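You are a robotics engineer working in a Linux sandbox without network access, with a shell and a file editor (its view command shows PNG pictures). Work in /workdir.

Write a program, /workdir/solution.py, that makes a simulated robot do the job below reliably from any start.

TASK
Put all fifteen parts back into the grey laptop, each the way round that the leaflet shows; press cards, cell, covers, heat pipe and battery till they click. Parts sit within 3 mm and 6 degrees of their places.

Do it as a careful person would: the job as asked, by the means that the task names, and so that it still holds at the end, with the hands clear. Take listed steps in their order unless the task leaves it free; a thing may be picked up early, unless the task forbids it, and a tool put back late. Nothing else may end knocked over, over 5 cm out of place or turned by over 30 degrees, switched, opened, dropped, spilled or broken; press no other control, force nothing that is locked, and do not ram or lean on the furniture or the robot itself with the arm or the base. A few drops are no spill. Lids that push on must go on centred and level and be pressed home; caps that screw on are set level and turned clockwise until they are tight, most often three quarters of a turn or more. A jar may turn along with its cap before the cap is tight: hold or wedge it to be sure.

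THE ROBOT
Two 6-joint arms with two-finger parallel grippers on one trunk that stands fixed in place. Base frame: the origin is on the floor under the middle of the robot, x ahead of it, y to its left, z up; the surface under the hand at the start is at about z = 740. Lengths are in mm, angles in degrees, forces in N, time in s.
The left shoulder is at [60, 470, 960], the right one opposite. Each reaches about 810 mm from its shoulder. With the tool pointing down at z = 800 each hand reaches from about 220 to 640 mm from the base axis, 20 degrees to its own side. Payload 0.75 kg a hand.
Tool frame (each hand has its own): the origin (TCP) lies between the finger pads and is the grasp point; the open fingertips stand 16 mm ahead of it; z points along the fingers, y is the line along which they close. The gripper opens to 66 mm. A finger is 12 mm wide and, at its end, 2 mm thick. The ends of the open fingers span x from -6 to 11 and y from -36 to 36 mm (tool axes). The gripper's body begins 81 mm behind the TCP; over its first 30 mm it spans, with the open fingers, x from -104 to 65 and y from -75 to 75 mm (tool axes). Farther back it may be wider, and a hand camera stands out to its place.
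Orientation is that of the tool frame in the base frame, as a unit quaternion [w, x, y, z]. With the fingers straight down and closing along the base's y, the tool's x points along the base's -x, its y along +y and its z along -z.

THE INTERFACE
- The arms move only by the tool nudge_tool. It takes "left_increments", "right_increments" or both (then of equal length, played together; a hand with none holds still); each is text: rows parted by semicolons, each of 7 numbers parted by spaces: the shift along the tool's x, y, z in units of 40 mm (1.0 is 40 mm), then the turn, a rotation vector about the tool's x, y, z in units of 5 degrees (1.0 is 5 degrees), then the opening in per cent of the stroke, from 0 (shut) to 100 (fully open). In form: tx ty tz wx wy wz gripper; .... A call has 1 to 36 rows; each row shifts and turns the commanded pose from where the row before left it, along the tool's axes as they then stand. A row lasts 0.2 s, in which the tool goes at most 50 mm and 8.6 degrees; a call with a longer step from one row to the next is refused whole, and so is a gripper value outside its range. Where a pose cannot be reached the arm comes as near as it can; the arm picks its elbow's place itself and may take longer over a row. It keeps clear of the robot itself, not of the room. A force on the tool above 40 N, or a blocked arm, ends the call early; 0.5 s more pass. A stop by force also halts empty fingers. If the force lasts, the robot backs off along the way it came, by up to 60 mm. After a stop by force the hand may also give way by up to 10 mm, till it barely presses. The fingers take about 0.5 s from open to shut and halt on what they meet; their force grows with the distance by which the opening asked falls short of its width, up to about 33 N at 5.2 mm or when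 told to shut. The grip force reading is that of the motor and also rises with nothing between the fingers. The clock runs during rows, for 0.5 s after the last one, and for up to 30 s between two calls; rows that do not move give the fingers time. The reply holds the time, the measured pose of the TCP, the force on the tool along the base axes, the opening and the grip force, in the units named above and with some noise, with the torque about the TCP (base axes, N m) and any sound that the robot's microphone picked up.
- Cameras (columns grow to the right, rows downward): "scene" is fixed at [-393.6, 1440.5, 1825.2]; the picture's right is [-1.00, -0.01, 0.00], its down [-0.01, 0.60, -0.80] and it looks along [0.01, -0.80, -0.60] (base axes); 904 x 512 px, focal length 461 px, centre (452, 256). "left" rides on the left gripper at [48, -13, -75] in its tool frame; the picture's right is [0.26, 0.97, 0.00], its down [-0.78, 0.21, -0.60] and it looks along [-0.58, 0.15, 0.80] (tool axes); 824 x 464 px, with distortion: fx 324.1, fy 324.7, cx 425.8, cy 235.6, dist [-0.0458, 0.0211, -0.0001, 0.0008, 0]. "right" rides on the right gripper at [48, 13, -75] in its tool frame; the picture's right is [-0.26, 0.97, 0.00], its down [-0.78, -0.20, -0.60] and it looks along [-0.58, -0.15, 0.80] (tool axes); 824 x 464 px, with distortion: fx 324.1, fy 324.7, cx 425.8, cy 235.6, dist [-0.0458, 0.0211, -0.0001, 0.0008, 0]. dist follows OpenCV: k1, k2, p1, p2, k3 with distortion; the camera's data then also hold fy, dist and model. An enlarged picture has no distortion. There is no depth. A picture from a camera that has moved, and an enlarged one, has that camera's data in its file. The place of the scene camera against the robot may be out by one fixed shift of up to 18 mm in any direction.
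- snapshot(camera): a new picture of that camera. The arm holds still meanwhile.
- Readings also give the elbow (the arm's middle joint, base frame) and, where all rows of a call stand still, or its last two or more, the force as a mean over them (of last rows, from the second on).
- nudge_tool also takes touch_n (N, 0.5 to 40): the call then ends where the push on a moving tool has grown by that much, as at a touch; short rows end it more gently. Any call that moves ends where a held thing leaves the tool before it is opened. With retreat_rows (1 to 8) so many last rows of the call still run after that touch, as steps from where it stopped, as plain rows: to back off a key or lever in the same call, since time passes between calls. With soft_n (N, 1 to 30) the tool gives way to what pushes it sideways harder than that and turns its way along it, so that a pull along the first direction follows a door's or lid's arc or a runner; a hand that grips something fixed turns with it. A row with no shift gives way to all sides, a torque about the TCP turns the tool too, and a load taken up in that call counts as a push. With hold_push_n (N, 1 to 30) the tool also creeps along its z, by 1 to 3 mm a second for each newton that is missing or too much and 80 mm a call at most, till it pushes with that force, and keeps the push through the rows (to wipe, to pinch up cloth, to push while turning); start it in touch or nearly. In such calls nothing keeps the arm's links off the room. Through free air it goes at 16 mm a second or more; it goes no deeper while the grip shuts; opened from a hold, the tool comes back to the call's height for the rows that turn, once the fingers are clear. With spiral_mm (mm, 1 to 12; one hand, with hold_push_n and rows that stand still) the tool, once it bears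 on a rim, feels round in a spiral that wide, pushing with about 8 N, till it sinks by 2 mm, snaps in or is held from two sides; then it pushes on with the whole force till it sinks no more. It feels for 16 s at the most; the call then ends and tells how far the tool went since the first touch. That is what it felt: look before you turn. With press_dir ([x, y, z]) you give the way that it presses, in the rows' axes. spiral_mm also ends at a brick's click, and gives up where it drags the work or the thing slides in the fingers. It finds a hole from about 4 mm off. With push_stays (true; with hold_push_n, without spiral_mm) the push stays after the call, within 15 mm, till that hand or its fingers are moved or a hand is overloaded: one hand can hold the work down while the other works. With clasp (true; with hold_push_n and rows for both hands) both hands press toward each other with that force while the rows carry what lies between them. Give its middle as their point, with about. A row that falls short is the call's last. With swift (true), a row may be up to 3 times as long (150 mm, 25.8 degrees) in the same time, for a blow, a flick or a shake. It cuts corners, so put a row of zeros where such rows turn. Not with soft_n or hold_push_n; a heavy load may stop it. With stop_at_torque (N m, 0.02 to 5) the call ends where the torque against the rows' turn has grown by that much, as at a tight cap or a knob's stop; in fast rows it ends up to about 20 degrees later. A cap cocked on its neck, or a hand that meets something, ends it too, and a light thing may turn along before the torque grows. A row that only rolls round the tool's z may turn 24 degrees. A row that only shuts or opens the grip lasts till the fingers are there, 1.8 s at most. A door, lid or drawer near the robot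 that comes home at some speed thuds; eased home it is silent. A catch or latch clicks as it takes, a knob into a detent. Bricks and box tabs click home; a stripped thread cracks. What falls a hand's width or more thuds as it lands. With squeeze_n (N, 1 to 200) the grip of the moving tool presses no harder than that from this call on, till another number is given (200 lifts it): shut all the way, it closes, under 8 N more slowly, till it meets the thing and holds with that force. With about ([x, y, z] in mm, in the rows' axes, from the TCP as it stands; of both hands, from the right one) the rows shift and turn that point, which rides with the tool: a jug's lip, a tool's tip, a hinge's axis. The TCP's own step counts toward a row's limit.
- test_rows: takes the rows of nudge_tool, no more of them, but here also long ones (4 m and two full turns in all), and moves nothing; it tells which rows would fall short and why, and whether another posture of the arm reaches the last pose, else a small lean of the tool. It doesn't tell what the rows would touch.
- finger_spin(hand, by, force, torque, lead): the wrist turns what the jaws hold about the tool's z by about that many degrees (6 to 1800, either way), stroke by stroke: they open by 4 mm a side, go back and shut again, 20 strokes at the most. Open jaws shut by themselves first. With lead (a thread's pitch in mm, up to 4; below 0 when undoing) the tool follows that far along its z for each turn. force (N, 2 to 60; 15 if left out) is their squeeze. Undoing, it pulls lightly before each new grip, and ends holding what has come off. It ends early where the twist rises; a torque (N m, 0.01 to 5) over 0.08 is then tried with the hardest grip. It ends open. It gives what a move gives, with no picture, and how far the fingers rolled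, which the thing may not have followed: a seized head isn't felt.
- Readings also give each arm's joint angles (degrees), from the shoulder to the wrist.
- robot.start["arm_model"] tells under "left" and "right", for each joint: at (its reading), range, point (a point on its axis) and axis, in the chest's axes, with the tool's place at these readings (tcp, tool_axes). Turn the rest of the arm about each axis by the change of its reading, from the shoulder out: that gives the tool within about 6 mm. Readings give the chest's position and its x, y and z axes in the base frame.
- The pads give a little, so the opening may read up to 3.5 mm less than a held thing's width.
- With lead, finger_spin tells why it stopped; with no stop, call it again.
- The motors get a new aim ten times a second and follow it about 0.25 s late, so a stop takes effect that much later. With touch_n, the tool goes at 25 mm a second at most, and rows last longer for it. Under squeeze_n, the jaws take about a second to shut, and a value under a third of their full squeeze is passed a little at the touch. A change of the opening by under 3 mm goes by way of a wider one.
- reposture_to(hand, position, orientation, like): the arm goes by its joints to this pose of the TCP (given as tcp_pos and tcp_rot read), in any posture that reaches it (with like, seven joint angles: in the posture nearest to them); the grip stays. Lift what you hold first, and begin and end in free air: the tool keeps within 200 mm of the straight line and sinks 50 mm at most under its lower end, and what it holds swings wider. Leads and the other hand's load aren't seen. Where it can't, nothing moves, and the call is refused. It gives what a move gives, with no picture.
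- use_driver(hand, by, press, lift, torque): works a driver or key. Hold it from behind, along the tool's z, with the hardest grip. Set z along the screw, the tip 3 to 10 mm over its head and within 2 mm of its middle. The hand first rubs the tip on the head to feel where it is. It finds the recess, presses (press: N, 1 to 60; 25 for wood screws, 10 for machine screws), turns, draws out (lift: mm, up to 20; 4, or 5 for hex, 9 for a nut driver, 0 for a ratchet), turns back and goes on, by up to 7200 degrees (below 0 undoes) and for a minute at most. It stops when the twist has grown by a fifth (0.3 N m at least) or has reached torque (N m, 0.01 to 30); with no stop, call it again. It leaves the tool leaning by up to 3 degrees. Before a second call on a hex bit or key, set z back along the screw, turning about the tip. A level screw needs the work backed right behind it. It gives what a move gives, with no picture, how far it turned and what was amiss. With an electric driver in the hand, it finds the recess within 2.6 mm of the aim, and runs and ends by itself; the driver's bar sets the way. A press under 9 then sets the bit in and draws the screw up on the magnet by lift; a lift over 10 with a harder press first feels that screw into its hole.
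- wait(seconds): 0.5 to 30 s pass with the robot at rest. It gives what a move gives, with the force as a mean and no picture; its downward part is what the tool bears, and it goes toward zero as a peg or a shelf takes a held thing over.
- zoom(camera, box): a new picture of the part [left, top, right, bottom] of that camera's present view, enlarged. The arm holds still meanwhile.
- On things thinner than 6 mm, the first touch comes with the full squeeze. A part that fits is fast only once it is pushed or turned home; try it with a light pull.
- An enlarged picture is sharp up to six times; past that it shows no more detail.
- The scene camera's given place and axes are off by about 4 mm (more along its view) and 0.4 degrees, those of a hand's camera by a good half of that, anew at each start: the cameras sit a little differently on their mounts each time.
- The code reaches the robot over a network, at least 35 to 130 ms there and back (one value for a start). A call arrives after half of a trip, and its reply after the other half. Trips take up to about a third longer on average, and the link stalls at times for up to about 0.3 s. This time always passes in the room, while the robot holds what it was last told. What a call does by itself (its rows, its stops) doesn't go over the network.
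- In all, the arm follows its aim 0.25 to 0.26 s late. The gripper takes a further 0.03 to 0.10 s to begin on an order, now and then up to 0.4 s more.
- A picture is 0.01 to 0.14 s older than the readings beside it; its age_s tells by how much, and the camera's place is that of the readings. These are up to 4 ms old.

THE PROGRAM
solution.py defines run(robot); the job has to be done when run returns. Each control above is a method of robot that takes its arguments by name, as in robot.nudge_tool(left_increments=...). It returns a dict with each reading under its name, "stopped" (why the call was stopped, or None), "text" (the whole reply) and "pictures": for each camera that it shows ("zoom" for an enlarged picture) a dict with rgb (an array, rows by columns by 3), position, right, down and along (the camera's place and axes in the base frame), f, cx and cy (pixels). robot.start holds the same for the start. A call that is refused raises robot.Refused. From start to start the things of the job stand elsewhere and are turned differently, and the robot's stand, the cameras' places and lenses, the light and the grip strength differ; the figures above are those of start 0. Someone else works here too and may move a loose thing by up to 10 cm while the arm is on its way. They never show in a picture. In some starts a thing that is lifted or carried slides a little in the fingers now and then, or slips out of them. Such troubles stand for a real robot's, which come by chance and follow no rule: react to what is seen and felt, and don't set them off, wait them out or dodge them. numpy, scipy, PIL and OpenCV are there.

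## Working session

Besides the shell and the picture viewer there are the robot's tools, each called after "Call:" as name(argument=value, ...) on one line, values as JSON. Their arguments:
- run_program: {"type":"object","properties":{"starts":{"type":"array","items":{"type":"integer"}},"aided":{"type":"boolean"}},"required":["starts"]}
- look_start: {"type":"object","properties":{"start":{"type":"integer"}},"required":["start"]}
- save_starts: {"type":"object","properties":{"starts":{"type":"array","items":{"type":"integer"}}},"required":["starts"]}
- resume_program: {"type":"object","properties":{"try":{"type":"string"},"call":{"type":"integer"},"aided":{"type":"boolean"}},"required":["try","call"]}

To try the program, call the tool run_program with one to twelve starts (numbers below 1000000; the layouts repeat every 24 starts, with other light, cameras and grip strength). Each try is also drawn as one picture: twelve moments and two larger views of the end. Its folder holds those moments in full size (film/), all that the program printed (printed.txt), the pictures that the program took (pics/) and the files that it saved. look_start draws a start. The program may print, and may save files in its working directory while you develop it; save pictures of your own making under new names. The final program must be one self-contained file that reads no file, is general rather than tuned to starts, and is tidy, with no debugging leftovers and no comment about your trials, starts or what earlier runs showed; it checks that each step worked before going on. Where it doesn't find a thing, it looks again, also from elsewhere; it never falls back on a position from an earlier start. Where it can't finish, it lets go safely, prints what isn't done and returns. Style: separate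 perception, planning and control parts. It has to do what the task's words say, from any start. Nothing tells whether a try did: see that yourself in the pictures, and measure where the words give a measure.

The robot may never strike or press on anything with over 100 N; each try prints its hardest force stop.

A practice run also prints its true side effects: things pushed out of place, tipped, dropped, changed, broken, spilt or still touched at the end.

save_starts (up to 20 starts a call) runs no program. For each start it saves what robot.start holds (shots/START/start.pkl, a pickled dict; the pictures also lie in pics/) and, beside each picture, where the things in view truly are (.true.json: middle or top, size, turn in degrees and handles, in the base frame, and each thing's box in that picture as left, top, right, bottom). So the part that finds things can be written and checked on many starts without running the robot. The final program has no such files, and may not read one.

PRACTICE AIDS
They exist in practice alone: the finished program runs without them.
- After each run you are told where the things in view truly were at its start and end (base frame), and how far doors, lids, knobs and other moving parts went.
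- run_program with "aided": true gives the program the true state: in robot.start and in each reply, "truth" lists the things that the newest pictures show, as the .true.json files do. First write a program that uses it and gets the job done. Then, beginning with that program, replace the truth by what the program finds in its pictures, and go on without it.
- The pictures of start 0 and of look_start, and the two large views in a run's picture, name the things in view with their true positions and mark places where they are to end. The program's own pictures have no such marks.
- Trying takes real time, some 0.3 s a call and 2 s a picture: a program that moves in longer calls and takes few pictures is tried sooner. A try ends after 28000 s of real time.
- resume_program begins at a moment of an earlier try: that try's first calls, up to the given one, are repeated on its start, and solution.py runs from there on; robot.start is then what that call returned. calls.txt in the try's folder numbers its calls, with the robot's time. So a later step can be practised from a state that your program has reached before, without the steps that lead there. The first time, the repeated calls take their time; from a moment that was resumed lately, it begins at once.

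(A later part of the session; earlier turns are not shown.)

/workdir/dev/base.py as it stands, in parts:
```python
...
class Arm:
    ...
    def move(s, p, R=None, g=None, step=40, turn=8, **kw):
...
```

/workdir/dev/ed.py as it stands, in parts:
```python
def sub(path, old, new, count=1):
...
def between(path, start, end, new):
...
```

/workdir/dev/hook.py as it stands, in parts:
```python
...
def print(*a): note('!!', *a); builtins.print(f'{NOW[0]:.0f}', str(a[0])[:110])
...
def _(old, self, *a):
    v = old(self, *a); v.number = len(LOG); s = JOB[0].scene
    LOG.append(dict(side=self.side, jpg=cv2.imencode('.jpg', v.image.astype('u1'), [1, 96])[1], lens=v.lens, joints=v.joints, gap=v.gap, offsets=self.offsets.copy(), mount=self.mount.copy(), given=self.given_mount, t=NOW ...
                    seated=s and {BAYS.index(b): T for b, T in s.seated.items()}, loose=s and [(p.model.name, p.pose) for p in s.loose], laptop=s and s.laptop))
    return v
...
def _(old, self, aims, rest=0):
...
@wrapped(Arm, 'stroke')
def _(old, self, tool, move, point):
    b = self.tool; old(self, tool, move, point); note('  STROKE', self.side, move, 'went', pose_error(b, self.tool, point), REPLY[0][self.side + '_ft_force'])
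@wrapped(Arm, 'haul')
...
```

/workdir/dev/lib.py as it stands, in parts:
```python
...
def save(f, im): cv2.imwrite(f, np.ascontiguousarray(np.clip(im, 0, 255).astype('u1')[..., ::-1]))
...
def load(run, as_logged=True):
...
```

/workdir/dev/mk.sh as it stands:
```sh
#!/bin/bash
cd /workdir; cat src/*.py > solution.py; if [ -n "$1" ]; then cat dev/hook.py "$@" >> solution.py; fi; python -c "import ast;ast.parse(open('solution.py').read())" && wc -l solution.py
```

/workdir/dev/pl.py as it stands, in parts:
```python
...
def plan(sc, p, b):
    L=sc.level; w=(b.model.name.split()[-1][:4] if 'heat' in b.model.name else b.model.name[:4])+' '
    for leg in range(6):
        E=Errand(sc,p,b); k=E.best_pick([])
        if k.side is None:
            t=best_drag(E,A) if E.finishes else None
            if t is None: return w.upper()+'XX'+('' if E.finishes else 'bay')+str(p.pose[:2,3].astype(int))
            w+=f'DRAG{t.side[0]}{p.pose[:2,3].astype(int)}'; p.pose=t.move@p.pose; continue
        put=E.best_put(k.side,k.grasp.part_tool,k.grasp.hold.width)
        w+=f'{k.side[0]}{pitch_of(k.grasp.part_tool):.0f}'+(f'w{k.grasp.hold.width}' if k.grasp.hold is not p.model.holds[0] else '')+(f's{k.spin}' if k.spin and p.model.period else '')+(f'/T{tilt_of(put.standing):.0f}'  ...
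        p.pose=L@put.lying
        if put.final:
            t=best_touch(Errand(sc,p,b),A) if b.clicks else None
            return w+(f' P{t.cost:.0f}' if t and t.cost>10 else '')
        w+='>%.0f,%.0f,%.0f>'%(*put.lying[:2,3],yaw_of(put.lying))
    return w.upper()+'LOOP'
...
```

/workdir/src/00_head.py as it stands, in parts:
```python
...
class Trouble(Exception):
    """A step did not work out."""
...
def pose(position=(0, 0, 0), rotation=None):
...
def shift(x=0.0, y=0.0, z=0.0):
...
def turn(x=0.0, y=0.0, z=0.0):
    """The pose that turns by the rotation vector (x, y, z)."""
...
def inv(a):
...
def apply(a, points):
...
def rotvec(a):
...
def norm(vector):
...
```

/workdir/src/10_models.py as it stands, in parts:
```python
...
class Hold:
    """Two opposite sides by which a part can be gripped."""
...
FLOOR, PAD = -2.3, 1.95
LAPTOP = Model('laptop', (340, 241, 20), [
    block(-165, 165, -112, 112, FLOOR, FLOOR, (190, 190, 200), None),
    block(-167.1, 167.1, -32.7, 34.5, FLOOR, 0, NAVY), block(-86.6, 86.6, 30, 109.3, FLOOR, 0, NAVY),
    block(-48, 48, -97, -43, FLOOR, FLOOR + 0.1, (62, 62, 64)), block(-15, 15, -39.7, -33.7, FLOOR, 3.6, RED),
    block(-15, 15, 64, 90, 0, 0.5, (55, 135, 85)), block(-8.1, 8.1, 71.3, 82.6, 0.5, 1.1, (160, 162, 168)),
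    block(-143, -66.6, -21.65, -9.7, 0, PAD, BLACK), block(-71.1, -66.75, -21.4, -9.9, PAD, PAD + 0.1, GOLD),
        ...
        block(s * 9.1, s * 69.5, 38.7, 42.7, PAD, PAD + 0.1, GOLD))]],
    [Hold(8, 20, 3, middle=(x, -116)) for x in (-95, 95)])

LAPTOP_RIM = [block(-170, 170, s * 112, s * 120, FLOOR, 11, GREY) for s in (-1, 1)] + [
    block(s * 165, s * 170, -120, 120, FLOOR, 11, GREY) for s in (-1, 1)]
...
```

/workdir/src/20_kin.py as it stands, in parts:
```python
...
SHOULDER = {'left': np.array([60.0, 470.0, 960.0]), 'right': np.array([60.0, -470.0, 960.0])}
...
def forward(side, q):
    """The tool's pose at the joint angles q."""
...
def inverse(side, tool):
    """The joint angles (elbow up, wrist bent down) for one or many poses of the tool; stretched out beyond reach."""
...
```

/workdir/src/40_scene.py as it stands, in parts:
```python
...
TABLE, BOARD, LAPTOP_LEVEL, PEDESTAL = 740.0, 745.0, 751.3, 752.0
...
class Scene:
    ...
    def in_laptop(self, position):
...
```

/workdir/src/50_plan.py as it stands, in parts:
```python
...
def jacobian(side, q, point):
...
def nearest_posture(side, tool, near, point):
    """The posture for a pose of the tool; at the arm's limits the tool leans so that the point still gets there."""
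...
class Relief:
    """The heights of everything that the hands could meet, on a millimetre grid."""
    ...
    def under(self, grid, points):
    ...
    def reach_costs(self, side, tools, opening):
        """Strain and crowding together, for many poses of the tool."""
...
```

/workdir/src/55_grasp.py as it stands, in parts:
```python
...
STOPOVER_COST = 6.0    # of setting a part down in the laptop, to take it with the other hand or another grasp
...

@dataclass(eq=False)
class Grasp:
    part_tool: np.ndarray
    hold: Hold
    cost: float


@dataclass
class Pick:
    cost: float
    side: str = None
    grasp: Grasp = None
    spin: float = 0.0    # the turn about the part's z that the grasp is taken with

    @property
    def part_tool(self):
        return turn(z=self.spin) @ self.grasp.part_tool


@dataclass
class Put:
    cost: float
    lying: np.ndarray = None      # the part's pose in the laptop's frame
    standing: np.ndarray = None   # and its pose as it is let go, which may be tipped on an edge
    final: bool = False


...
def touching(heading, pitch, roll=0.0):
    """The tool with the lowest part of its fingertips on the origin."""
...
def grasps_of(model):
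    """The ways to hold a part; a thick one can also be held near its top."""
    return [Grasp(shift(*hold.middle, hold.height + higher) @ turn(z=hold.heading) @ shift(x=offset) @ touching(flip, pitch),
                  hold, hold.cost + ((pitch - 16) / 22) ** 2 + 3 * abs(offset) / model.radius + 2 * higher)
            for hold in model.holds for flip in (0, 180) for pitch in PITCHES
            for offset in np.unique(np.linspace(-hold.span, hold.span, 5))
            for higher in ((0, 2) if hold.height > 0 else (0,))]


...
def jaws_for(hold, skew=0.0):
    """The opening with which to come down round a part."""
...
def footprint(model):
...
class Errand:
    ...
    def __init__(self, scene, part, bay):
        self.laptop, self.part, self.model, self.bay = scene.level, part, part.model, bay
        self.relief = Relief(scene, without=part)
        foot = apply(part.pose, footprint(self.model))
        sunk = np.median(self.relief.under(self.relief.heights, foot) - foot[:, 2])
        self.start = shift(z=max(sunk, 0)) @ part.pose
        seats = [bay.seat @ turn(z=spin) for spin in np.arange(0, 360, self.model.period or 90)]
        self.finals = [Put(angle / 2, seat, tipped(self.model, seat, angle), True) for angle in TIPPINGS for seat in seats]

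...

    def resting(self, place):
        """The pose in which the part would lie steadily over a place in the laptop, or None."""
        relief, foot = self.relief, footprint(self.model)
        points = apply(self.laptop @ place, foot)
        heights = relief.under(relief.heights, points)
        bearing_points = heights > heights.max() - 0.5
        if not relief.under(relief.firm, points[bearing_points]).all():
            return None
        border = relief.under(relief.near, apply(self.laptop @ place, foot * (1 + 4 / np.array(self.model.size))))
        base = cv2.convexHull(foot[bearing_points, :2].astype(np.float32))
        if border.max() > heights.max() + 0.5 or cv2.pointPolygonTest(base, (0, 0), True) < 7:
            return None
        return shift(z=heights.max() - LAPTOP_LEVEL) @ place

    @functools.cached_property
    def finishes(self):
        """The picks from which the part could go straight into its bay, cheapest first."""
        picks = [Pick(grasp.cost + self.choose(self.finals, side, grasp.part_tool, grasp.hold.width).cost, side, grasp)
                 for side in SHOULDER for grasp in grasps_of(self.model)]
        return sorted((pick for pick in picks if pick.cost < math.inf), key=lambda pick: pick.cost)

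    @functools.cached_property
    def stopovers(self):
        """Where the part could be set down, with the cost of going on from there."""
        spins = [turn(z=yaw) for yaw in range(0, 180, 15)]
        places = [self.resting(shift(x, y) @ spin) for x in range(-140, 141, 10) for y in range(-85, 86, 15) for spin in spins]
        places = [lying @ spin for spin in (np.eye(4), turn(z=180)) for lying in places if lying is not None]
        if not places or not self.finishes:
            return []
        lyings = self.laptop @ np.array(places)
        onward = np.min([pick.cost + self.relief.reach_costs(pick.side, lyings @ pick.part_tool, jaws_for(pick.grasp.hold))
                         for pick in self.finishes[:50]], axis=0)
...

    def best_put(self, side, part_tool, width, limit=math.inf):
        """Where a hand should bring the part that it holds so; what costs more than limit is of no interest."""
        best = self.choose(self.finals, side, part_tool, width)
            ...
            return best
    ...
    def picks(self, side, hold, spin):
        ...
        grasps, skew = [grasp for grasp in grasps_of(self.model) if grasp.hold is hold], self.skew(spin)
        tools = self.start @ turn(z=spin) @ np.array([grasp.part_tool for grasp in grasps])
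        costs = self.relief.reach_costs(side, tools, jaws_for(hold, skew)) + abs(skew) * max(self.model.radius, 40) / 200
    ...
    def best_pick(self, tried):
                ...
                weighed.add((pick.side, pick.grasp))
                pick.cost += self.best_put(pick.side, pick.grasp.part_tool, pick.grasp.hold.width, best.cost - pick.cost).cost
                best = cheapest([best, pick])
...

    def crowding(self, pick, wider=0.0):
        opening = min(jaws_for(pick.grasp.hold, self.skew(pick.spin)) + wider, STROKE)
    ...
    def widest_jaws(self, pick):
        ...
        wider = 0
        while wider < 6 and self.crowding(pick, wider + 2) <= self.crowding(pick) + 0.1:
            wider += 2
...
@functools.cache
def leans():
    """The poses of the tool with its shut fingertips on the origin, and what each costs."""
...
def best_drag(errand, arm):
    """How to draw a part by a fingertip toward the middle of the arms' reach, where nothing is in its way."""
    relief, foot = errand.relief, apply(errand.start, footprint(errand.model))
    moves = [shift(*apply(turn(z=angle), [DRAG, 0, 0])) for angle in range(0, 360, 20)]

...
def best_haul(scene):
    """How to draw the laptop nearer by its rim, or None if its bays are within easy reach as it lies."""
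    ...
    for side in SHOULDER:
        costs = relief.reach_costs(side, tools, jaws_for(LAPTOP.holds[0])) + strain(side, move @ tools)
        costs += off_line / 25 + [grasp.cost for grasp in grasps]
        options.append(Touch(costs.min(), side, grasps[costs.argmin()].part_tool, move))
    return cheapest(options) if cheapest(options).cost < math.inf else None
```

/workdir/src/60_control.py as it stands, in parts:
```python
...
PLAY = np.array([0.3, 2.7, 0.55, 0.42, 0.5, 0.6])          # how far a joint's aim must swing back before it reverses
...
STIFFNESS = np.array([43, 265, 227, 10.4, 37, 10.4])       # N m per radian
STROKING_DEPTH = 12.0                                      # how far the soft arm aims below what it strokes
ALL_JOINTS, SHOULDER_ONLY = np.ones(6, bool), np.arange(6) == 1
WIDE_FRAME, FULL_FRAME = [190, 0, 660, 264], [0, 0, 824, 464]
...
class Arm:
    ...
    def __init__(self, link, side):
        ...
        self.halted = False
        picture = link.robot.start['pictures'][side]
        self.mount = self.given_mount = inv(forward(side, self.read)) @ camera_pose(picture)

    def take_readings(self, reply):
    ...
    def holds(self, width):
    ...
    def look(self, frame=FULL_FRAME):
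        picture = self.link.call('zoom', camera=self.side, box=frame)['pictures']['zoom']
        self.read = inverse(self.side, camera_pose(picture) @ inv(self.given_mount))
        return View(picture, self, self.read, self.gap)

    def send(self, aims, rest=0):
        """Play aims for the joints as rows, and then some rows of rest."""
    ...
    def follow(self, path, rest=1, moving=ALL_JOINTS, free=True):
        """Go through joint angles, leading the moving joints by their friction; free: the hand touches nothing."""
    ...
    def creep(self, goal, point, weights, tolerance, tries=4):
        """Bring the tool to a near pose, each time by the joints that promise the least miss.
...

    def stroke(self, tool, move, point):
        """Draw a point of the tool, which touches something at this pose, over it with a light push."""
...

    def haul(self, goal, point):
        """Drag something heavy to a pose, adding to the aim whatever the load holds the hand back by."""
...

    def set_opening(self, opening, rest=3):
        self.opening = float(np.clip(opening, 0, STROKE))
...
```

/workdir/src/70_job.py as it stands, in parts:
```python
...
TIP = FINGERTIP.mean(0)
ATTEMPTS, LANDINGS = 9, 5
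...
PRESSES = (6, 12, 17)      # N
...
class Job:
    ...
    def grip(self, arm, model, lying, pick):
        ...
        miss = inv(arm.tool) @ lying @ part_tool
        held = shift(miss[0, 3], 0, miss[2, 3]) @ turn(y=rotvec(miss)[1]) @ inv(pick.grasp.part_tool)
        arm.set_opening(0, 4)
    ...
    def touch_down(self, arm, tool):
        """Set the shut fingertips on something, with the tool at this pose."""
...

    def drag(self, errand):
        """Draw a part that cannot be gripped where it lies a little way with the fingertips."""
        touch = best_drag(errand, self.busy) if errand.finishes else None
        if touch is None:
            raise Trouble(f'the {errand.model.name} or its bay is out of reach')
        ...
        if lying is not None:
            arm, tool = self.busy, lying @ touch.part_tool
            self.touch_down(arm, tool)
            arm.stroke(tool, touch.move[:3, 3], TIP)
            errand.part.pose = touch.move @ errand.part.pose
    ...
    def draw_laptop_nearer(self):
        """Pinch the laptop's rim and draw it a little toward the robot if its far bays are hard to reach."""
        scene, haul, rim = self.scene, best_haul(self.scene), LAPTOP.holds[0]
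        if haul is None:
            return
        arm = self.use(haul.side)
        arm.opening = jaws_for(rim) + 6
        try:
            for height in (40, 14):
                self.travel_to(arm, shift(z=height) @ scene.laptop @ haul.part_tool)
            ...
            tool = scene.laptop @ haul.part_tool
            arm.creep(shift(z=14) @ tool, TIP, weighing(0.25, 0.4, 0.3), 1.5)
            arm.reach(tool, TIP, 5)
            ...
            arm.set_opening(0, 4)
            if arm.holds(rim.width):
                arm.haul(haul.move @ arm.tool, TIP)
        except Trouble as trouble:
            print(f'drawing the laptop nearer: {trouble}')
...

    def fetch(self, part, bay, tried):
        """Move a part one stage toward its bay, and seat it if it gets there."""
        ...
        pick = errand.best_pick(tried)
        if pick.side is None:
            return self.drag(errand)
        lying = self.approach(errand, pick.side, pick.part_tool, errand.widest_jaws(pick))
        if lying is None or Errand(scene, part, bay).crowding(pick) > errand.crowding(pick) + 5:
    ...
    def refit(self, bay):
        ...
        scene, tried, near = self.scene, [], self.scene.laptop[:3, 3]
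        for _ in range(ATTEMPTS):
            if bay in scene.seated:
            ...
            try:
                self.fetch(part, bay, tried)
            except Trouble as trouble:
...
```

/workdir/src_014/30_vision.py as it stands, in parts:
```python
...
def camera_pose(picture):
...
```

```bash
cd /workdir; export OMP_NUM_THREADS=1; cat > /tmp/osc.py <<'EOF'
exec(open('/workdir/dev/data.py').read())
R=[]
for run in sorted(glob.glob('runs/014*'))+sorted(glob.glob('runs/016*')):
    if not os.path.exists(run+'/log.pkl'): continue
    L=pickle.load(open(run+'/log.pkl','rb')); mv={m['call']:m for m in L['moves']}
    for l in L['views']:
        m=mv.get(l['call']-1)
        if m and m['side']==l['side'] and l['tag']!='':
            d=apply(forward(l['side'],l['joints']),TIP)-apply(forward(l['side'],m['read']),TIP)
            R.append((int(run.split('start')[1]),l['side']=='left',norm(d),*l['joints'],*(l['joints']-m['read']),norm(m['force'][:2]),l['t']-m['t'],l['gap'],l['tag']))
R=np.array(R); np.save('/tmp/osc.npy',R)
print(len(R),np.percentile(R[:,2],[50,75,90,95,99]))
for lo in range(24,150,10):
    s=(R[:,5]>=lo)&(R[:,5]<lo+10)
    if s.sum()>3: print('q2',lo,s.sum(),np.percentile(R[s,2],[50,75,90]),'force',np.percentile(R[s,15],[50,90]))
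for st in np.unique(R[:,0]):
    s=R[:,0]==st; print(st,s.sum(),np.percentile(R[s,2],[50,75,90,98]),'dt',np.median(R[s,16]))
import matplotlib
EOF
python /tmp/osc.py 2>&1 | head -50; python - <<'EOF'
import numpy as np, cv2
R=np.load('/tmp/osc.npy'); im=np.full((500,1500,3),255,np.uint8)
for p,(a,b,ra,rb) in enumerate(((5,7,(20,150),(10,120)),(5,6,(20,150),(-90,90)),(8,7,(-180,180),(10,120)))):
    for r in R[np.argsort(R[:,2])]:
        x=int((r[a]-ra[0])/(ra[1]-ra[0])*480)+p*500+10; y=490-int((r[b]-rb[0])/(rb[1]-rb[0])*480)
        v=min(r[2]/2,1); cv2.circle(im,(x,y),2+int(2*v),(int(200*(1-v)),int(200*(1-v)),int(200+55*v)) if v>0.2 else (200,200,200),-1)
cv2.imwrite('/tmp/a.png',im)
EOF
```

```text
2487 [1.19 1.49 1.79 1.99 2.2 ]
q2 24 13 [1.23 1.35 1.62] force [28.14 33.97]
q2 34 255 [1.16 1.47 1.91] force [25.19 32.44]
q2 44 553 [1.3  1.65 2.  ] force [19.43 29.76]
q2 54 397 [1.19 1.43 1.68] force [13.37 25.06]
q2 64 296 [1.17 1.41 1.68] force [13.48 22.57]
q2 74 281 [1.26 1.53 1.74] force [10.92 18.85]
q2 84 178 [1.17 1.6  1.93] force [ 7.33 16.13]
q2 94 152 [1.13 1.38 1.82] force [ 7.83 15.5 ]
q2 104 139 [1.12 1.38 1.56] force [ 4.39 13.71]
q2 114 80 [1.27 1.49 1.64] force [ 6.37 14.03]
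q2 124 74 [1.19 1.43 1.64] force [ 3.73 11.64]
q2 134 65 [0.91 1.22 1.36] force [3.41 9.4 ]
q2 144 4 [1.2  1.27 1.3 ] force [5.01 9.26]
2.0 163 [1.08 1.23 1.38 1.59] dt 0.0
3.0 155 [1.16 1.37 1.54 1.79] dt 0.0
4.0 508 [1.69 1.94 2.1  2.27] dt 0.0
5.0 151 [0.98 1.13 1.25 1.45] dt 0.0
6.0 154 [1.09 1.27 1.5  1.67] dt 0.0
8.0 126 [1.02 1.22 1.36 1.53] dt 0.0
13.0 207 [1.18 1.34 1.5  1.69] dt 0.0
14.0 169 [1.2  1.39 1.66 1.89] dt 0.0
18.0 152 [1.15 1.34 1.48 1.7 ] dt 0.0
22.0 355 [1.33 1.57 1.75 2.14] dt 0.0
23.0 347 [0.95 1.09 1.33 1.55] dt 0.0
Traceback (most recent call last):
  File "/tmp/osc.py", line 18, in <module>
    import matplotlib
ModuleNotFoundError: No module named 'matplotlib'
```

View /tmp/a.png

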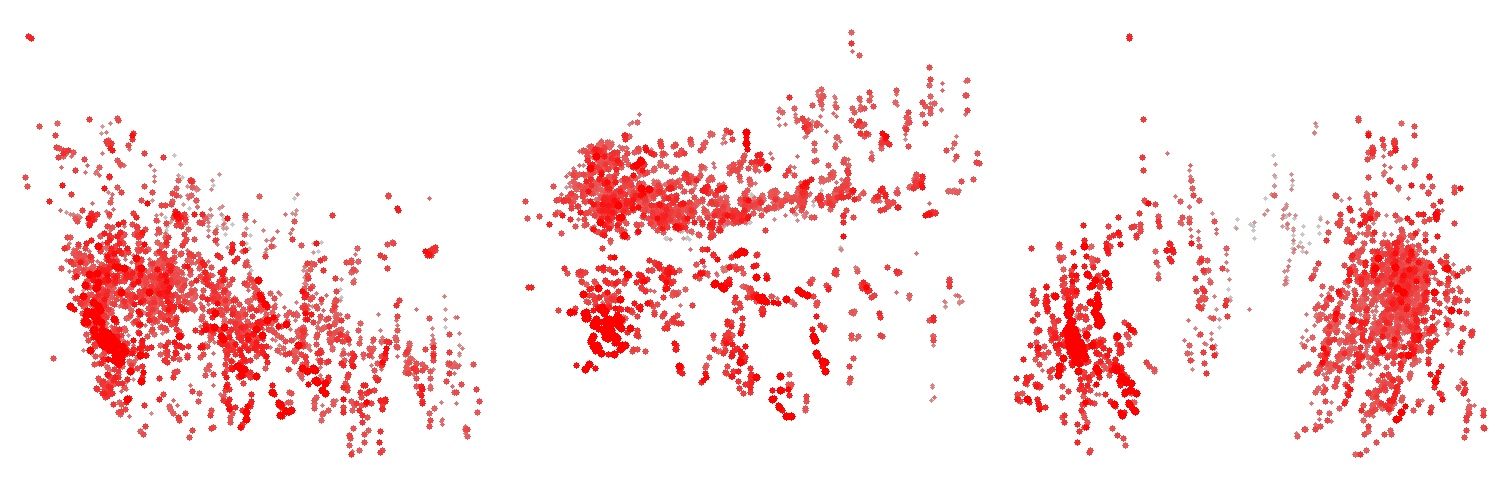

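```bash
cd /workdir; export OMP_NUM_THREADS=1; cat > /tmp/osc.py <<'EOF'
exec(open('/workdir/dev/data.py').read())
for run in sorted(glob.glob('runs/014*'))+sorted(glob.glob('runs/016*')):
    if not os.path.exists(run+'/log.pkl'): continue
    L=pickle.load(open(run+'/log.pkl','rb')); mv={m['call']:m for m in L['moves']}
    for side in SHOULDER:
        A=[];D=[];W=[]
        for l in L['views']:
            m=mv.get(l['call']-1)
            if m and m['side']==l['side']==side:
                a,b=forward(side,l['joints']),forward(side,m['read'])
                A.append(np.c_[b[:3,:3],np.eye(3)]); D.append(a[:3,3]-b[:3,3]); W.append(rotvec(a@inv(b)))
        A=np.vstack(A); out=[]
        for Y in (np.ravel(D),np.ravel(W)):
            x=least_squares(lambda x:A@x-Y,np.zeros(6),loss='soft_l1',f_scale=0.1).x; r=np.linalg.norm((A@x-Y).reshape(-1,3),axis=1); out+=[x,np.percentile(r,[50,90])]
        print(run[5:],side[0],len(D),*out)
EOF
python /tmp/osc.py; python - <<'EOF'
import pickle
d=pickle.load(open('/workdir/shots/0/start.pkl','rb')); print({k:v for k,v in d.items() if k not in('pictures','arm_model','text')}); print({k:v for k,v in d['pictures']['left'].items() if k!='rgb'})
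EOF
```

```text
014_start13 l 149 [ 0.85 -0.34  0.21  0.65  0.11 -0.01] [0.26 0.43] [ 0.03  0.12  0.08  0.04 -0.02  0.04] [0.07 0.12]
014_start13 r 82 [ 0.5  -0.01 -0.1   0.6  -0.02 -0.19] [0.26 0.39] [ 0.01  0.14  0.07  0.04 -0.02  0.03] [0.07 0.11]
014_start14 l 92 [-0.63  0.37  0.01 -0.69 -0.45  0.19] [0.22 0.39] [-0.05 -0.1   0.08 -0.06  0.07  0.07] [0.07 0.12]
014_start14 r 90 [-0.71  0.49 -0.16 -0.71 -0.36 -0.15] [0.26 0.4 ] [-0.05 -0.07  0.03 -0.05  0.06  0.09] [0.08 0.11]
014_start18 l 98 [-0.61 -0.64  0.22 -0.31  0.58  0.15] [0.22 0.39] [-0.07 -0.05  0.06  0.03 -0.03 -0.02] [0.07 0.12]
014_start18 r 67 [-0.57 -0.52 -0.06 -0.28  0.55 -0.09] [0.26 0.4 ] [ 0.01  0.04 -0.    0.03 -0.03 -0.03] [0.07 0.11]
014_start2 l 109 [-0.7  -0.03  0.2  -0.78  0.02  0.12] [0.23 0.38] [ 0.04 -0.02  0.03  0.04  0.01 -0.05] [0.07 0.12]
014_start2 r 67 [-0.54 -0.2  -0.38 -0.66  0.15 -0.39] [0.23 0.41] [ 0.06  0.02 -0.09  0.05  0.   -0.05] [0.08 0.1 ]
014_start22 l 105 [ 0.14  1.12  0.4   0.16 -0.92  0.47] [0.23 0.39] [-0.02  0.13  0.05  0.04 -0.04  0.05] [0.07 0.11]
014_start22 r 106 [-0.01  0.56 -0.37  0.02 -0.85 -0.17] [0.22 0.38] [ 0.02 -0.   -0.08  0.02 -0.03 -0.1 ] [0.07 0.11]
014_start23 l 114 [ 0.3   0.51  0.24  0.48 -0.58  0.38] [0.24 0.43] [ 0.01 -0.12 -0.03  0.04  0.04 -0.06] [0.08 0.12]
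014_start23 r 100 [ 0.2   0.06 -0.4   0.44 -0.58 -0.29] [0.25 0.41] [-0.06 -0.08 -0.    0.03  0.02  0.02] [0.07 0.11]
014_start3 l 79 [ 0.89  0.21 -0.07  0.73 -0.26 -0.08] [0.24 0.44] [ 0.   -0.02  0.07  0.03 -0.02  0.06] [0.07 0.11]
014_start3 r 89 [ 0.65  0.22 -0.06  0.67 -0.32 -0.25] [0.25 0.42] [-0.01 -0.03  0.05  0.04 -0.02  0.  ] [0.07 0.12]
014_start4 l 132 [-0.3   1.16  0.36 -0.23 -0.84  0.26] [0.25 0.4 ] [-0.1  -0.08  0.03 -0.06  0.01  0.07] [0.08 0.12]
014_start4 r 88 [-0.37  0.69 -0.26 -0.28 -0.69 -0.22] [0.24 0.39] [-0.11  0.05  0.06 -0.06  0.02  0.05] [0.07 0.11]
014_start5 l 83 [-0.31 -0.5   0.32 -0.17  0.64  0.15] [0.24 0.45] [-0.03 -0.16  0.04 -0.01  0.07  0.11] [0.07 0.11]
014_start5 r 81 [-0.14 -0.47 -0.05 -0.03  0.61 -0.26] [0.24 0.45] [-0.07 -0.08  0.03  0.    0.09  0.04] [0.08 0.12]
014_start6 l 113 [ 0.6   0.65  0.23  0.71 -0.27  0.39] [0.26 0.42] [ 0.05 -0.01 -0.09  0.07 -0.04 -0.12] [0.07 0.11]
014_start6 r 59 [ 0.78  0.31 -0.33  0.6  -0.36 -0.33] [0.22 0.38] [ 0.11  0.03 -0.08  0.08 -0.02 -0.05] [0.06 0.1 ]
014_start8 l 71 [-0.67  0.19  0.05 -0.61 -0.31  0.13] [0.24 0.43] [ 0.08  0.06 -0.01  0.05 -0.11 -0.02] [0.07 0.11]
014_start8 r 68 [-0.83  0.31 -0.13 -0.56 -0.15 -0.22] [0.25 0.39] [ 0.03  0.05  0.    0.05 -0.1   0.02] [0.07 0.1 ]
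016_start22 l 127 [ 0.11  1.04  0.39  0.1  -0.93  0.45] [0.24 0.38] [ 0.01  0.12 -0.03  0.03 -0.03 -0.03] [0.08 0.11]
016_start22 r 79 [-0.02  0.55 -0.45  0.   -0.83 -0.24] [0.24 0.38] [ 0.   -0.02 -0.03  0.03 -0.03 -0.04] [0.07 0.12]
016_start23 l 99 [ 0.4   0.49  0.11  0.44 -0.56  0.21] [0.25 0.41] [-0.   -0.14 -0.    0.03  0.04 -0.03] [0.08 0.12]
016_start23 r 65 [ 0.09  0.09 -0.32  0.42 -0.56 -0.18] [0.22 0.41] [-0.04 -0.07 -0.1   0.02  0.06 -0.08] [0.07 0.12]
016_start4 l 234 [-0.27  1.13  0.33 -0.26 -0.83  0.22] [0.25 0.42] [-0.1  -0.09  0.07 -0.08  0.02  0.09] [0.08 0.12]
016_start4 r 85 [-0.36  0.74 -0.26 -0.32 -0.73 -0.24] [0.25 0.45] [-0.11  0.05  0.04 -0.07  0.02  0.03] [0.08 0.12]
{'stopped': None, 'time_s': 0.0, 'left_tcp_pos': [422.0, 396.1, 972.7], 'left_tcp_rot': [-0.004, 0.002, 1.0, 0.002], 'left_ft_force': [-0.3, 0.0, -0.3], 'left_ft_torque': [0.0, 0.05, 0.02], 'left_finger_gap': 66.1, 'left_grip_force': 0.1, 'left_joint angles': [11.6, 4.4, 0.0, 101.4, -0.1, 74.7, 11.4], 'left_elbow': [141.6, 452.8, 1255.1], 'right_tcp_pos': [353.7, 2.2, 970.2], 'right_tcp_rot': [-0.004, 0.0, 1.0, -0.006], 'right_ft_force': [1.3, 2.4, 0.7], 'right_ft_torque': [-0.06, 0.0, 0.02], 'right_finger_gap': 66.0, 'right_grip_force': 0.1, 'right_joint angles': [58.1, 48.6, 0.0, 30.6, 0.0, 101.6, 58.0], 'right_elbow': [200.4, -246.8, 1115.3], 'chest position': [-0.1, -0.0, 960.1], 'chest axes': [[1.0, -0.0002, 0.0], [0.0002, 1.0, 0.0], [0.0, 0.0, 1.0]]}
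{'position': array([ 374.3,  382.6, 1048.3]), 'right': array([-0.2543,  0.9671,  0.0045]), 'down': array([0.7808, 0.2025, 0.5911]), 'along': array([ 0.5708,  0.1538, -0.8066]), 'f': 324.1, 'cx': 425.8, 'cy': 235.6, 'fy': 324.7, 'dist': array([-0.0458,  0.0211, -0.0001,  0.0008,  0.    ]), 'model': 'radial', 'age_s': 0.043}
```

```bash
cd /workdir; export OMP_NUM_THREADS=1; python - <<'EOF'
import pickle, numpy as np
L=pickle.load(open('runs/016_start4/log.pkl','rb'))
for m in L['moves']:
    if 706<=m['call']<=712: print(m['call'],m['by'],m['gap'],m['opening'],m['force'])
EOF
grep -n "#70[6-9]\|#71[0-3]" runs/016_start4/notes.txt | cut -c1-200; python dev/show.py -z1.5 -c150,0,700,330 016_start4 $(grep -E "#70[57] +sight" runs/016_start4/notes.txt | awk '{print $4}')
```

```text
707 follow 45.2 45.0 [-22.5, -13.4, 4.3]
709 set_opening 43.8 0.0 [-23.5, -14.7, 6.9]
710 set_opening 51.8 51.8 [3.7, 1.9, -0.4]
711 follow 51.8 51.8 [16.5, 10.7, -8.5]
712 follow 65.9 66.0 [19.8, 12.8, 1.3]
526: 918.1 #706     sight 173 0.92 251 [-0.07  0.01  0.03] [ 0.12 -0.24 -0.02] at [529.4 -46.5 756.1] tilt 1.1
527: 918.1 #706     creep 0 [-0.2  0.3 -0.6 -0.2  0.5 -0. ] -> [-0.2  0.3 -0.6 -0.2  0.5 -0. ] 0.5
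528: 919.9 #708     sight 174 0.88 252 [ 0.2   0.08 -0.07] [-0.05  0.09  0.01] at [529.6 -46.4 756.1] tilt 1.0
529: 919.9 #708     creep 0 [-0.4  0.5  0.3 -0.   0.   0.1] -> [-0.4  0.5  0.3 -0.   0.   0.1] 0.8
530: 921.8 #709 !! port board: the fingers missed the port board
531: 928.2 #713   discover [175] 1 [('port board', 529, -47, -91)] missing []
532: 928.2 #713 PICK port board [529. -47. 756.] right cost 4.1 pitch 38 spin 0 width 30 at [-1.  0.  2.]Traceback (most recent call last):
  File "/workdir/dev/show.py", line 21, in <module>
    montage('/tmp/a.png', ims, max(1, 1700 // ims[0].shape[1]))
                                              ~~~^^^
IndexError: list index out of range
```

View /tmp/a.png

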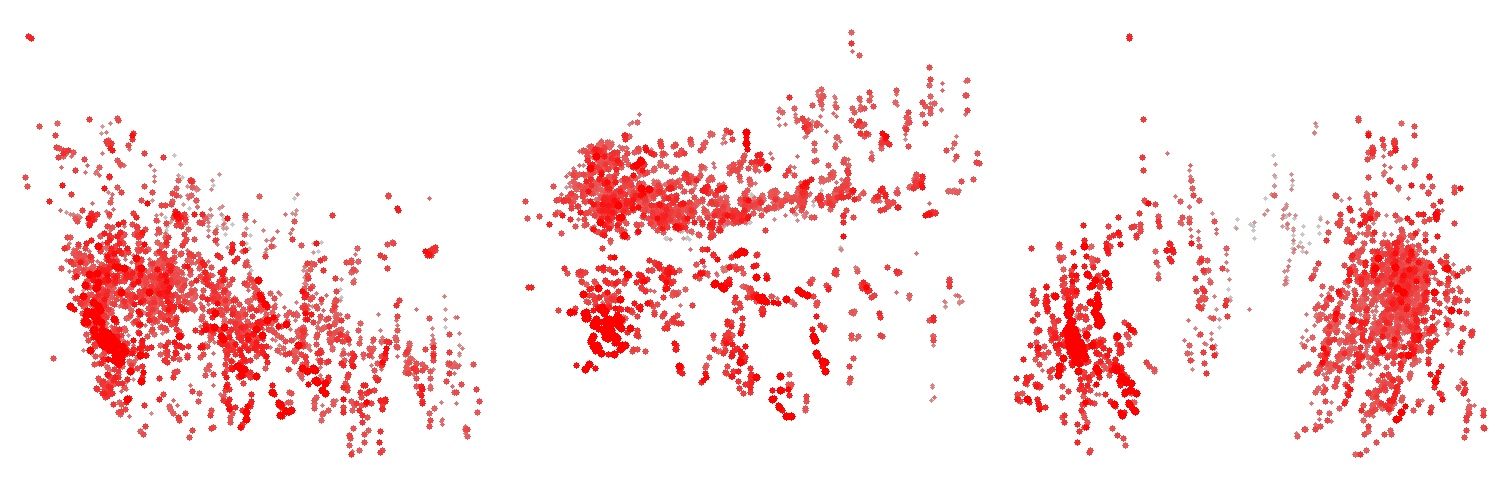

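```bash
cd /workdir; export OMP_NUM_THREADS=1; cat > /tmp/e.py <<'EOF'
exec(open('/workdir/dev/ed.py').read())
C='src/60_control.py'
sub(C, '''        picture = link.robot.start['pictures'][side]
        self.mount = self.given_mount = inv(forward(side, self.read)) @ camera_pose(picture)
''', '''        self.mount = inv(forward(side, self.read)) @ camera_pose(link.robot.start['pictures'][side])
''')
sub(C, '''        self.read = inverse(self.side, camera_pose(picture) @ inv(self.given_mount))
''', '')
sub(C, '''STROKING_DEPTH = 12.0                                      # how far the soft arm aims below what it strokes
''', '')
between(C, '    def stroke', '    def haul', '')
between(C, '    def lean', '    def set_opening', '''    def give(self, q, force, point):
        """How far the joints must aim beyond a posture for a point of the tool to push straight down."""
        return np.degrees(-np.degrees(jacobian(self.side, q, point)[2]) * force / 1000 / STIFFNESS)

    def lean(self, force, point, rest=1):
        """Push straight down with a point of the tool that already touches something."""
        aim = self.read + self.sag + SHOULDER_ONLY * PLAY / 2 + self.give(self.joints, force, point)
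        self.send(np.linspace(self.aim, aim, 3)[1:], rest)

    def stroke(self, move, force, point):
        """Draw a point of the tool that already touches something sideways, pushing down all the while."""
        path = [nearest_posture(self.side, shift(*share * move) @ self.tool, self.joints, point)
                for share in np.linspace(0, 1, 9)]
        self.follow([q + self.give(q, force, point) for q in path], free=False)

''')
G='src/55_grasp.py'
between(G, '@dataclass(eq=False)\nclass Grasp', '@dataclass\nclass Put', '''@dataclass(eq=False)
class Grasp:
    hold: Hold
    spot: np.ndarray    # between the fingertips, in the part's frame, with x along the sides that are held
    lean: np.ndarray    # the tool's pose in that spot's frame
    cost: float

    @functools.cache
    def part_tool(self, spin=0):
        """The tool's pose in the part's frame, with the jaws askew by spin."""
        return self.spot @ turn(z=spin) @ self.lean


@dataclass
class Pick:
    cost: float
    side: str = None
    grasp: Grasp = None
    spin: float = 0

    @property
    def part_tool(self):
        return self.grasp.part_tool(self.spin)


''')
between(G, '    return [Grasp(shift', '            for hold in model.holds', '''    return [Grasp(hold, shift(*hold.middle, hold.height + higher) @ turn(z=hold.heading) @ shift(x=offset),
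                  touching(flip, pitch), hold.cost + ((pitch - 16) / 22) ** 2 + 3 * abs(offset) / model.radius + 2 * higher)
''')
sub(G, "side, grasp.part_tool, grasp.hold.width)", "side, grasp.part_tool(), grasp.hold.width)")
sub(G, "self.start @ turn(z=spin) @ np.array([grasp.part_tool for grasp in grasps])", "self.start @ np.array([grasp.part_tool(spin) for grasp in grasps])")
sub(G, "pick.grasp.part_tool, pick.grasp.hold.width", "pick.grasp.part_tool(), pick.grasp.hold.width")
sub(G, "np.array([grasp.part_tool for grasp in grasps])", "np.array([grasp.part_tool() for grasp in grasps])")
sub(G, "grasps[costs.argmin()].part_tool,", "grasps[costs.argmin()].part_tool(),")
sub(G, "while wider < 6 and self.crowding(pick, wider + 2) <= self.crowding(pick) + 0.1:", "while wider < 6 and abs(self.crowding(pick, wider + 4) - self.crowding(pick)) < 0.1:")
between(G, '    def resting', '    @functools.cached_property\n    def finishes', '''    def resting(self, place):
        """The put that lets the part lie over a place in the laptop, the dearer the less steadily; or None."""
        relief, foot = self.relief, footprint(self.model)
        points = apply(self.laptop @ place, foot)
        heights = relief.under(relief.heights, points)
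        bearing_points = heights > heights.max() - 0.5
        if not relief.under(relief.firm, points[bearing_points]).all():
            return None
        border = relief.under(relief.near, apply(self.laptop @ place, foot * (1 + 4 / np.array(self.model.size))))
        margin = cv2.pointPolygonTest(cv2.convexHull(foot[bearing_points, :2].astype(np.float32)), (0, 0), True)
        if border.max() > heights.max() + 0.5 or margin < 7:
            return None
        lying = shift(z=heights.max() - LAPTOP_LEVEL) @ place
        return Put(STOPOVER_COST + max(0, min(*self.model.size[:2], 36) / 2 - margin), lying, lying)

''')
between(G, "        places = [self.resting(", "    def best_put", '''        puts = [self.resting(shift(x, y) @ spin) for x in range(-140, 141, 10) for y in range(-85, 86, 15) for spin in spins]
        puts = [Put(put.cost, put.lying @ spin, put.lying @ spin) for spin in (np.eye(4), turn(z=180)) for put in puts if put]
        if not puts or not self.finishes:
            return []
        lyings = self.laptop @ np.array([put.lying for put in puts])
        onward = np.min([pick.cost + self.relief.reach_costs(pick.side, lyings @ pick.part_tool, jaws_for(pick.grasp.hold))
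                         for pick in self.finishes[:50]], axis=0)
        return [replace(put, cost=put.cost + cost) for cost, put in zip(onward, puts) if cost < math.inf]

''')
sub(G, '''    relief, foot = errand.relief, apply(errand.start, footprint(errand.model))
''', '''    relief, foot = errand.relief, apply(errand.start, footprint(errand.model))
''')
sub(G, "relief.reach_costs(side, tools, jaws_for(LAPTOP.holds[0]))", "relief.reach_costs(side, shift(z=2) @ tools, jaws_for(LAPTOP.holds[0]))")
sub('src/10_models.py', "[Hold(8, 20, 3, middle=(x, -116)) for x in (-95, 95)]", "[Hold(4, 20, -0.5, middle=(x, -116.5)) for x in (-95, 95)]")
sub('src/10_models.py', "s * 112, s * 120, FLOOR, 11", "s * 114.5, s * 119, FLOOR, 11")
J='src/70_job.py'
sub(J, "inv(pick.grasp.part_tool)", "inv(pick.grasp.part_tool())")
sub(J, "arm.stroke(tool, touch.move[:3, 3], TIP)", "arm.stroke(touch.move[:3, 3], PRESSES[0], TIP)")
sub(J, '''            arm, tool = self.busy, lying @ touch.part_tool
            self.touch_down(arm, tool)
''', '''            arm = self.busy
            self.touch_down(arm, lying @ touch.part_tool)
''')
sub(J, '''            if arm.holds(rim.width):
                arm.haul(haul.move @ arm.tool, TIP)
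''', '''            arm.haul(haul.move @ arm.tool, TIP)
''')
sub(J, '''        scene, haul, rim = self.scene, best_haul(self.scene), LAPTOP.holds[0]
''', '''        scene, haul = self.scene, best_haul(self.scene)
''')
sub(J, "jaws_for(rim) + 6", "jaws_for(LAPTOP.holds[0]) + 3")
sub(J, "for height in (40, 14):", "for height in (40, 18):")
sub(J, "arm.creep(shift(z=14) @ tool,", "arm.creep(shift(z=18) @ tool,")
sub(J, '''        touch = best_drag(errand, self.busy) if errand.finishes else None
''', '''        cradled = errand.part.pose[2, 3] > PEDESTAL - 3 and not self.scene.in_laptop(errand.part.pose[:3, 3])
        touch = best_drag(errand, self.busy) if errand.finishes and not cradled else None
''')
H='dev/hook.py'
sub(H, "given=self.given_mount", "given=None")
sub(H, '''def _(old, self, tool, move, point):
    b = self.tool; old(self, tool, move, point)''', '''def _(old, self, move, force, point):
    b = self.tool; old(self, move, force, point)''')
s=open(H).read().replace('grasp.part_tool','grasp.part_tool()'); open(H,'w').write(s)
s=open('dev/pl.py').read().replace('grasp.part_tool','grasp.part_tool()'); open('dev/pl.py','w').write(s)
EOF
python /tmp/e.py; grep -n "part_tool" src/55_grasp.py src/70_job.py | cut -c1-170; time python dev/pl.py 4 13 23 2
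```

```text
src/55_grasp.py:20:    def part_tool(self, spin=0):
src/55_grasp.py:33:    def part_tool(self):
src/55_grasp.py:34:        return self.grasp.part_tool(self.spin)
src/55_grasp.py:107:    def choose(self, puts, side, part_tool, width):
src/55_grasp.py:111:        tools = self.laptop @ np.array([put.standing for put in puts]) @ part_tool
src/55_grasp.py:133:        picks = [Pick(grasp.cost + self.choose(self.finals, side, grasp.part_tool(), grasp.hold.width).cost, side, grasp)
src/55_grasp.py:146:        onward = np.min([pick.cost + self.relief.reach_costs(pick.side, lyings @ pick.part_tool, jaws_for(pick.grasp.hold))
src/55_grasp.py:150:    def best_put(self, side, part_tool, width, limit=math.inf):
src/55_grasp.py:152:        best = self.choose(self.finals, side, part_tool, width)
src/55_grasp.py:156:        return cheapest([best, self.choose([put for put in self.stopovers if put.cost < limit], side, part_tool, width)])
src/55_grasp.py:164:        tools = self.start @ np.array([grasp.part_tool(spin) for grasp in grasps])
src/55_grasp.py:174:                pick.cost += 1.5 * math.exp(-norm(pick.part_tool[:3, 3] - old.part_tool[:3, 3]) / 8)
src/55_grasp.py:179:                pick.cost += self.best_put(pick.side, pick.grasp.part_tool(), pick.grasp.hold.width, best.cost - pick.cost).cost
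src/55_grasp.py:185:        return self.relief.crowding(self.start @ pick.part_tool, opening)
src/55_grasp.py:201:    part_tool: np.ndarray
src/55_grasp.py:261:    tools = scene.level @ np.array([grasp.part_tool() for grasp in grasps])
src/55_grasp.py:266:        options.append(Touch(costs.min(), side, grasps[costs.argmin()].part_tool(), move))
src/70_job.py:164:    def approach(self, errand, side, part_tool, opening):
src/70_job.py:168:        self.travel_to(arm, shift(z=40) @ errand.start @ part_tool)
src/70_job.py:182:        hold, part_tool = pick.grasp.hold, pick.part_tool
src/70_job.py:184:        arm.reach(above @ lying @ part_tool, TIP)
src/70_job.py:186:        arm.creep(above @ lying @ part_tool, TIP, weighing(0.25, 0.4, 0.3), 1.5)
src/70_job.py:187:        arm.reach(shift(z=0.7) @ lying @ part_tool, TIP, 5)
src/70_job.py:189:        arm.creep(lying @ part_tool, TIP, weighing(2, 0.4, 0.3), 2.0, 3)
src/70_job.py:190:        miss = inv(arm.tool) @ lying @ part_tool
src/70_job.py:191:        held = shift(miss[0, 3], 0, miss[2, 3]) @ turn(y=rotvec(miss)[1]) @ inv(pick.grasp.part_tool())
src/70_job.py:281:            self.touch_down(arm, self.scene.laptop @ lying @ touch.part_tool)
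src/70_job.py:297:        lying = self.approach(errand, touch.side, touch.part_tool, STROKE)
src/70_job.py:300:            self.touch_down(arm, lying @ touch.part_tool)
src/70_job.py:314:                self.travel_to(arm, shift(z=height) @ scene.laptop @ haul.part_tool)
src/70_job.py:316:            tool = scene.laptop @ haul.part_tool
src/70_job.py:348:        lying = self.approach(errand, pick.side, pick.part_tool, errand.widest_jaws(pick))
4 [597  30] haul l [-25.  28.] at [-113. -116.    1.] pitch 14 cost 0.6
   spea l35s-24 | fan l27w54 | fan r27/T25(15) | memo r27(16)>80,-70,0>l32/T5 | memo r27/T30(19) | port r38w44(12)>80,-70,0>r27 | wire l32s12/T10(10) | shie r27(14)>0,-70,180>l32/T5 | pipe l27w10/T25(15) 12s
13 [547 130] haul l [-25.  28.] at [-113. -116.    1.] pitch 14 cost 0.6
   spea l21s12 | fan DRAGr[ 662 -313]r38/T30(21) | memo r35(12)>80,-70,0>l14 | memo r35(12)>80,-70,0>l14 | port r38s-24 10s
23 [547  30] haul l [-25.  28.] at [-113. -116.    1.] pitch 14 cost 0.6
   spea l38w62(9) | fan l14w54 | fan DRAGr[ 753 -311]r35w54s-12 | memo r21(11)>80,-70,0>l27 | memo r32/T10(8) | wire l27w30 | shie r27(8)>0,-70,180>l27 | pipe l27w10/T10 10s
2 [547 -70] haul r [-25.   0.] at [  77. -116.    1.] pitch 14 cost 3.1
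   fan l38w54 | fan r27w54 | wire l21w30(9)>-80,-70,0>r27w30 | cloc l35/T10 | pipe r35w10/T5 10s
real	0m23.481s
user	0m40.955s
sys	0m1.744s
```

```bash
cd /workdir; export OMP_NUM_THREADS=1; cat > /tmp/e.py <<'EOF'
exec(open('/workdir/dev/ed.py').read())
G='src/55_grasp.py'
sub(G, '''        self.relief = Relief(scene, without=part)
''', '''        self.relief = Relief(scene, without=part)
        self.cradled = part.pose[2, 3] > PEDESTAL - 3 and not scene.in_laptop(part.pose[:3, 3])
''')
sub(G, '''    def crowding(self, pick, wider=0.0):''', '''    def badly_placed(self, pick, bearable):
        """Whether the part could be drawn away from a place that adds more than is bearable to the best pick's cost."""
        return pick.cost > bearable and not self.cradled and self.finishes and pick.cost > self.finishes[0].cost + bearable

    def crowding(self, pick, wider=0.0):''')
J='src/70_job.py'
between(J, '    def drag(', '        lying = self.approach', '''    def drag(self, errand, touch):
        """Draw a part that is hard to grip where it lies a little way with the fingertips."""
''')
sub(J, '''    def fetch(self, part, bay, tried):''', '''    def fetch(self, part, bay, tried, attempt):''')
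sub(J, '''        if pick.side is None:
            return self.drag(errand)
''', '''        if errand.badly_placed(pick, 14 + 3 * attempt) and (touch := best_drag(errand, self.busy)):
            return self.drag(errand, touch)
        if pick.side is None:
            raise Trouble(f'the {part.model.name} or its bay is out of reach')
''')
sub(J, '''        for _ in range(ATTEMPTS):''', '''        for attempt in range(ATTEMPTS):''')
sub(J, "self.fetch(part, bay, tried)", "self.fetch(part, bay, tried, attempt)")
sub('dev/pl.py', '''        if k.side is None:
            t=best_drag(E,A) if E.finishes else None
''', '''        t=best_drag(E,A) if E.badly_placed(k,14+3*leg) else None
        if k.side is None or t:
''')
EOF
python /tmp/e.py; time python dev/pl.py 13 18 21 16; dev/mk.sh /dev/null
```

```text
13 [547 130] haul l [-25.  28.] at [-113. -116.    1.] pitch 14 cost 0.6
   spea l21s12 | fan DRAGr[ 662 -313]r38/T30(21) | memo r35(12)>80,-70,0>l14 | memo r35(12)>80,-70,0>l14 | port r38s-24 9s
18 [447  80]
   fan DRAGr[ 713 -190]DRAGr[ 675 -203]r14w54/T25(15) | memo r14(11)>80,-70,0>l14 9s
21 [497  80]
   fan DRAGr[ 691 -272]DRAGr[ 653 -285]r7s12/T20(15) | memo r14(11)>80,-70,0>l14 | memo r38/T5 | shie r27>0,-70,0>l21 8s
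16 [447  30]
   spea r27w62 | fan l27w54/T15(12) | pipe r38w10 7s
1940 solution.py
real	0m17.576s
user	0m32.784s
sys	0m1.340s
```

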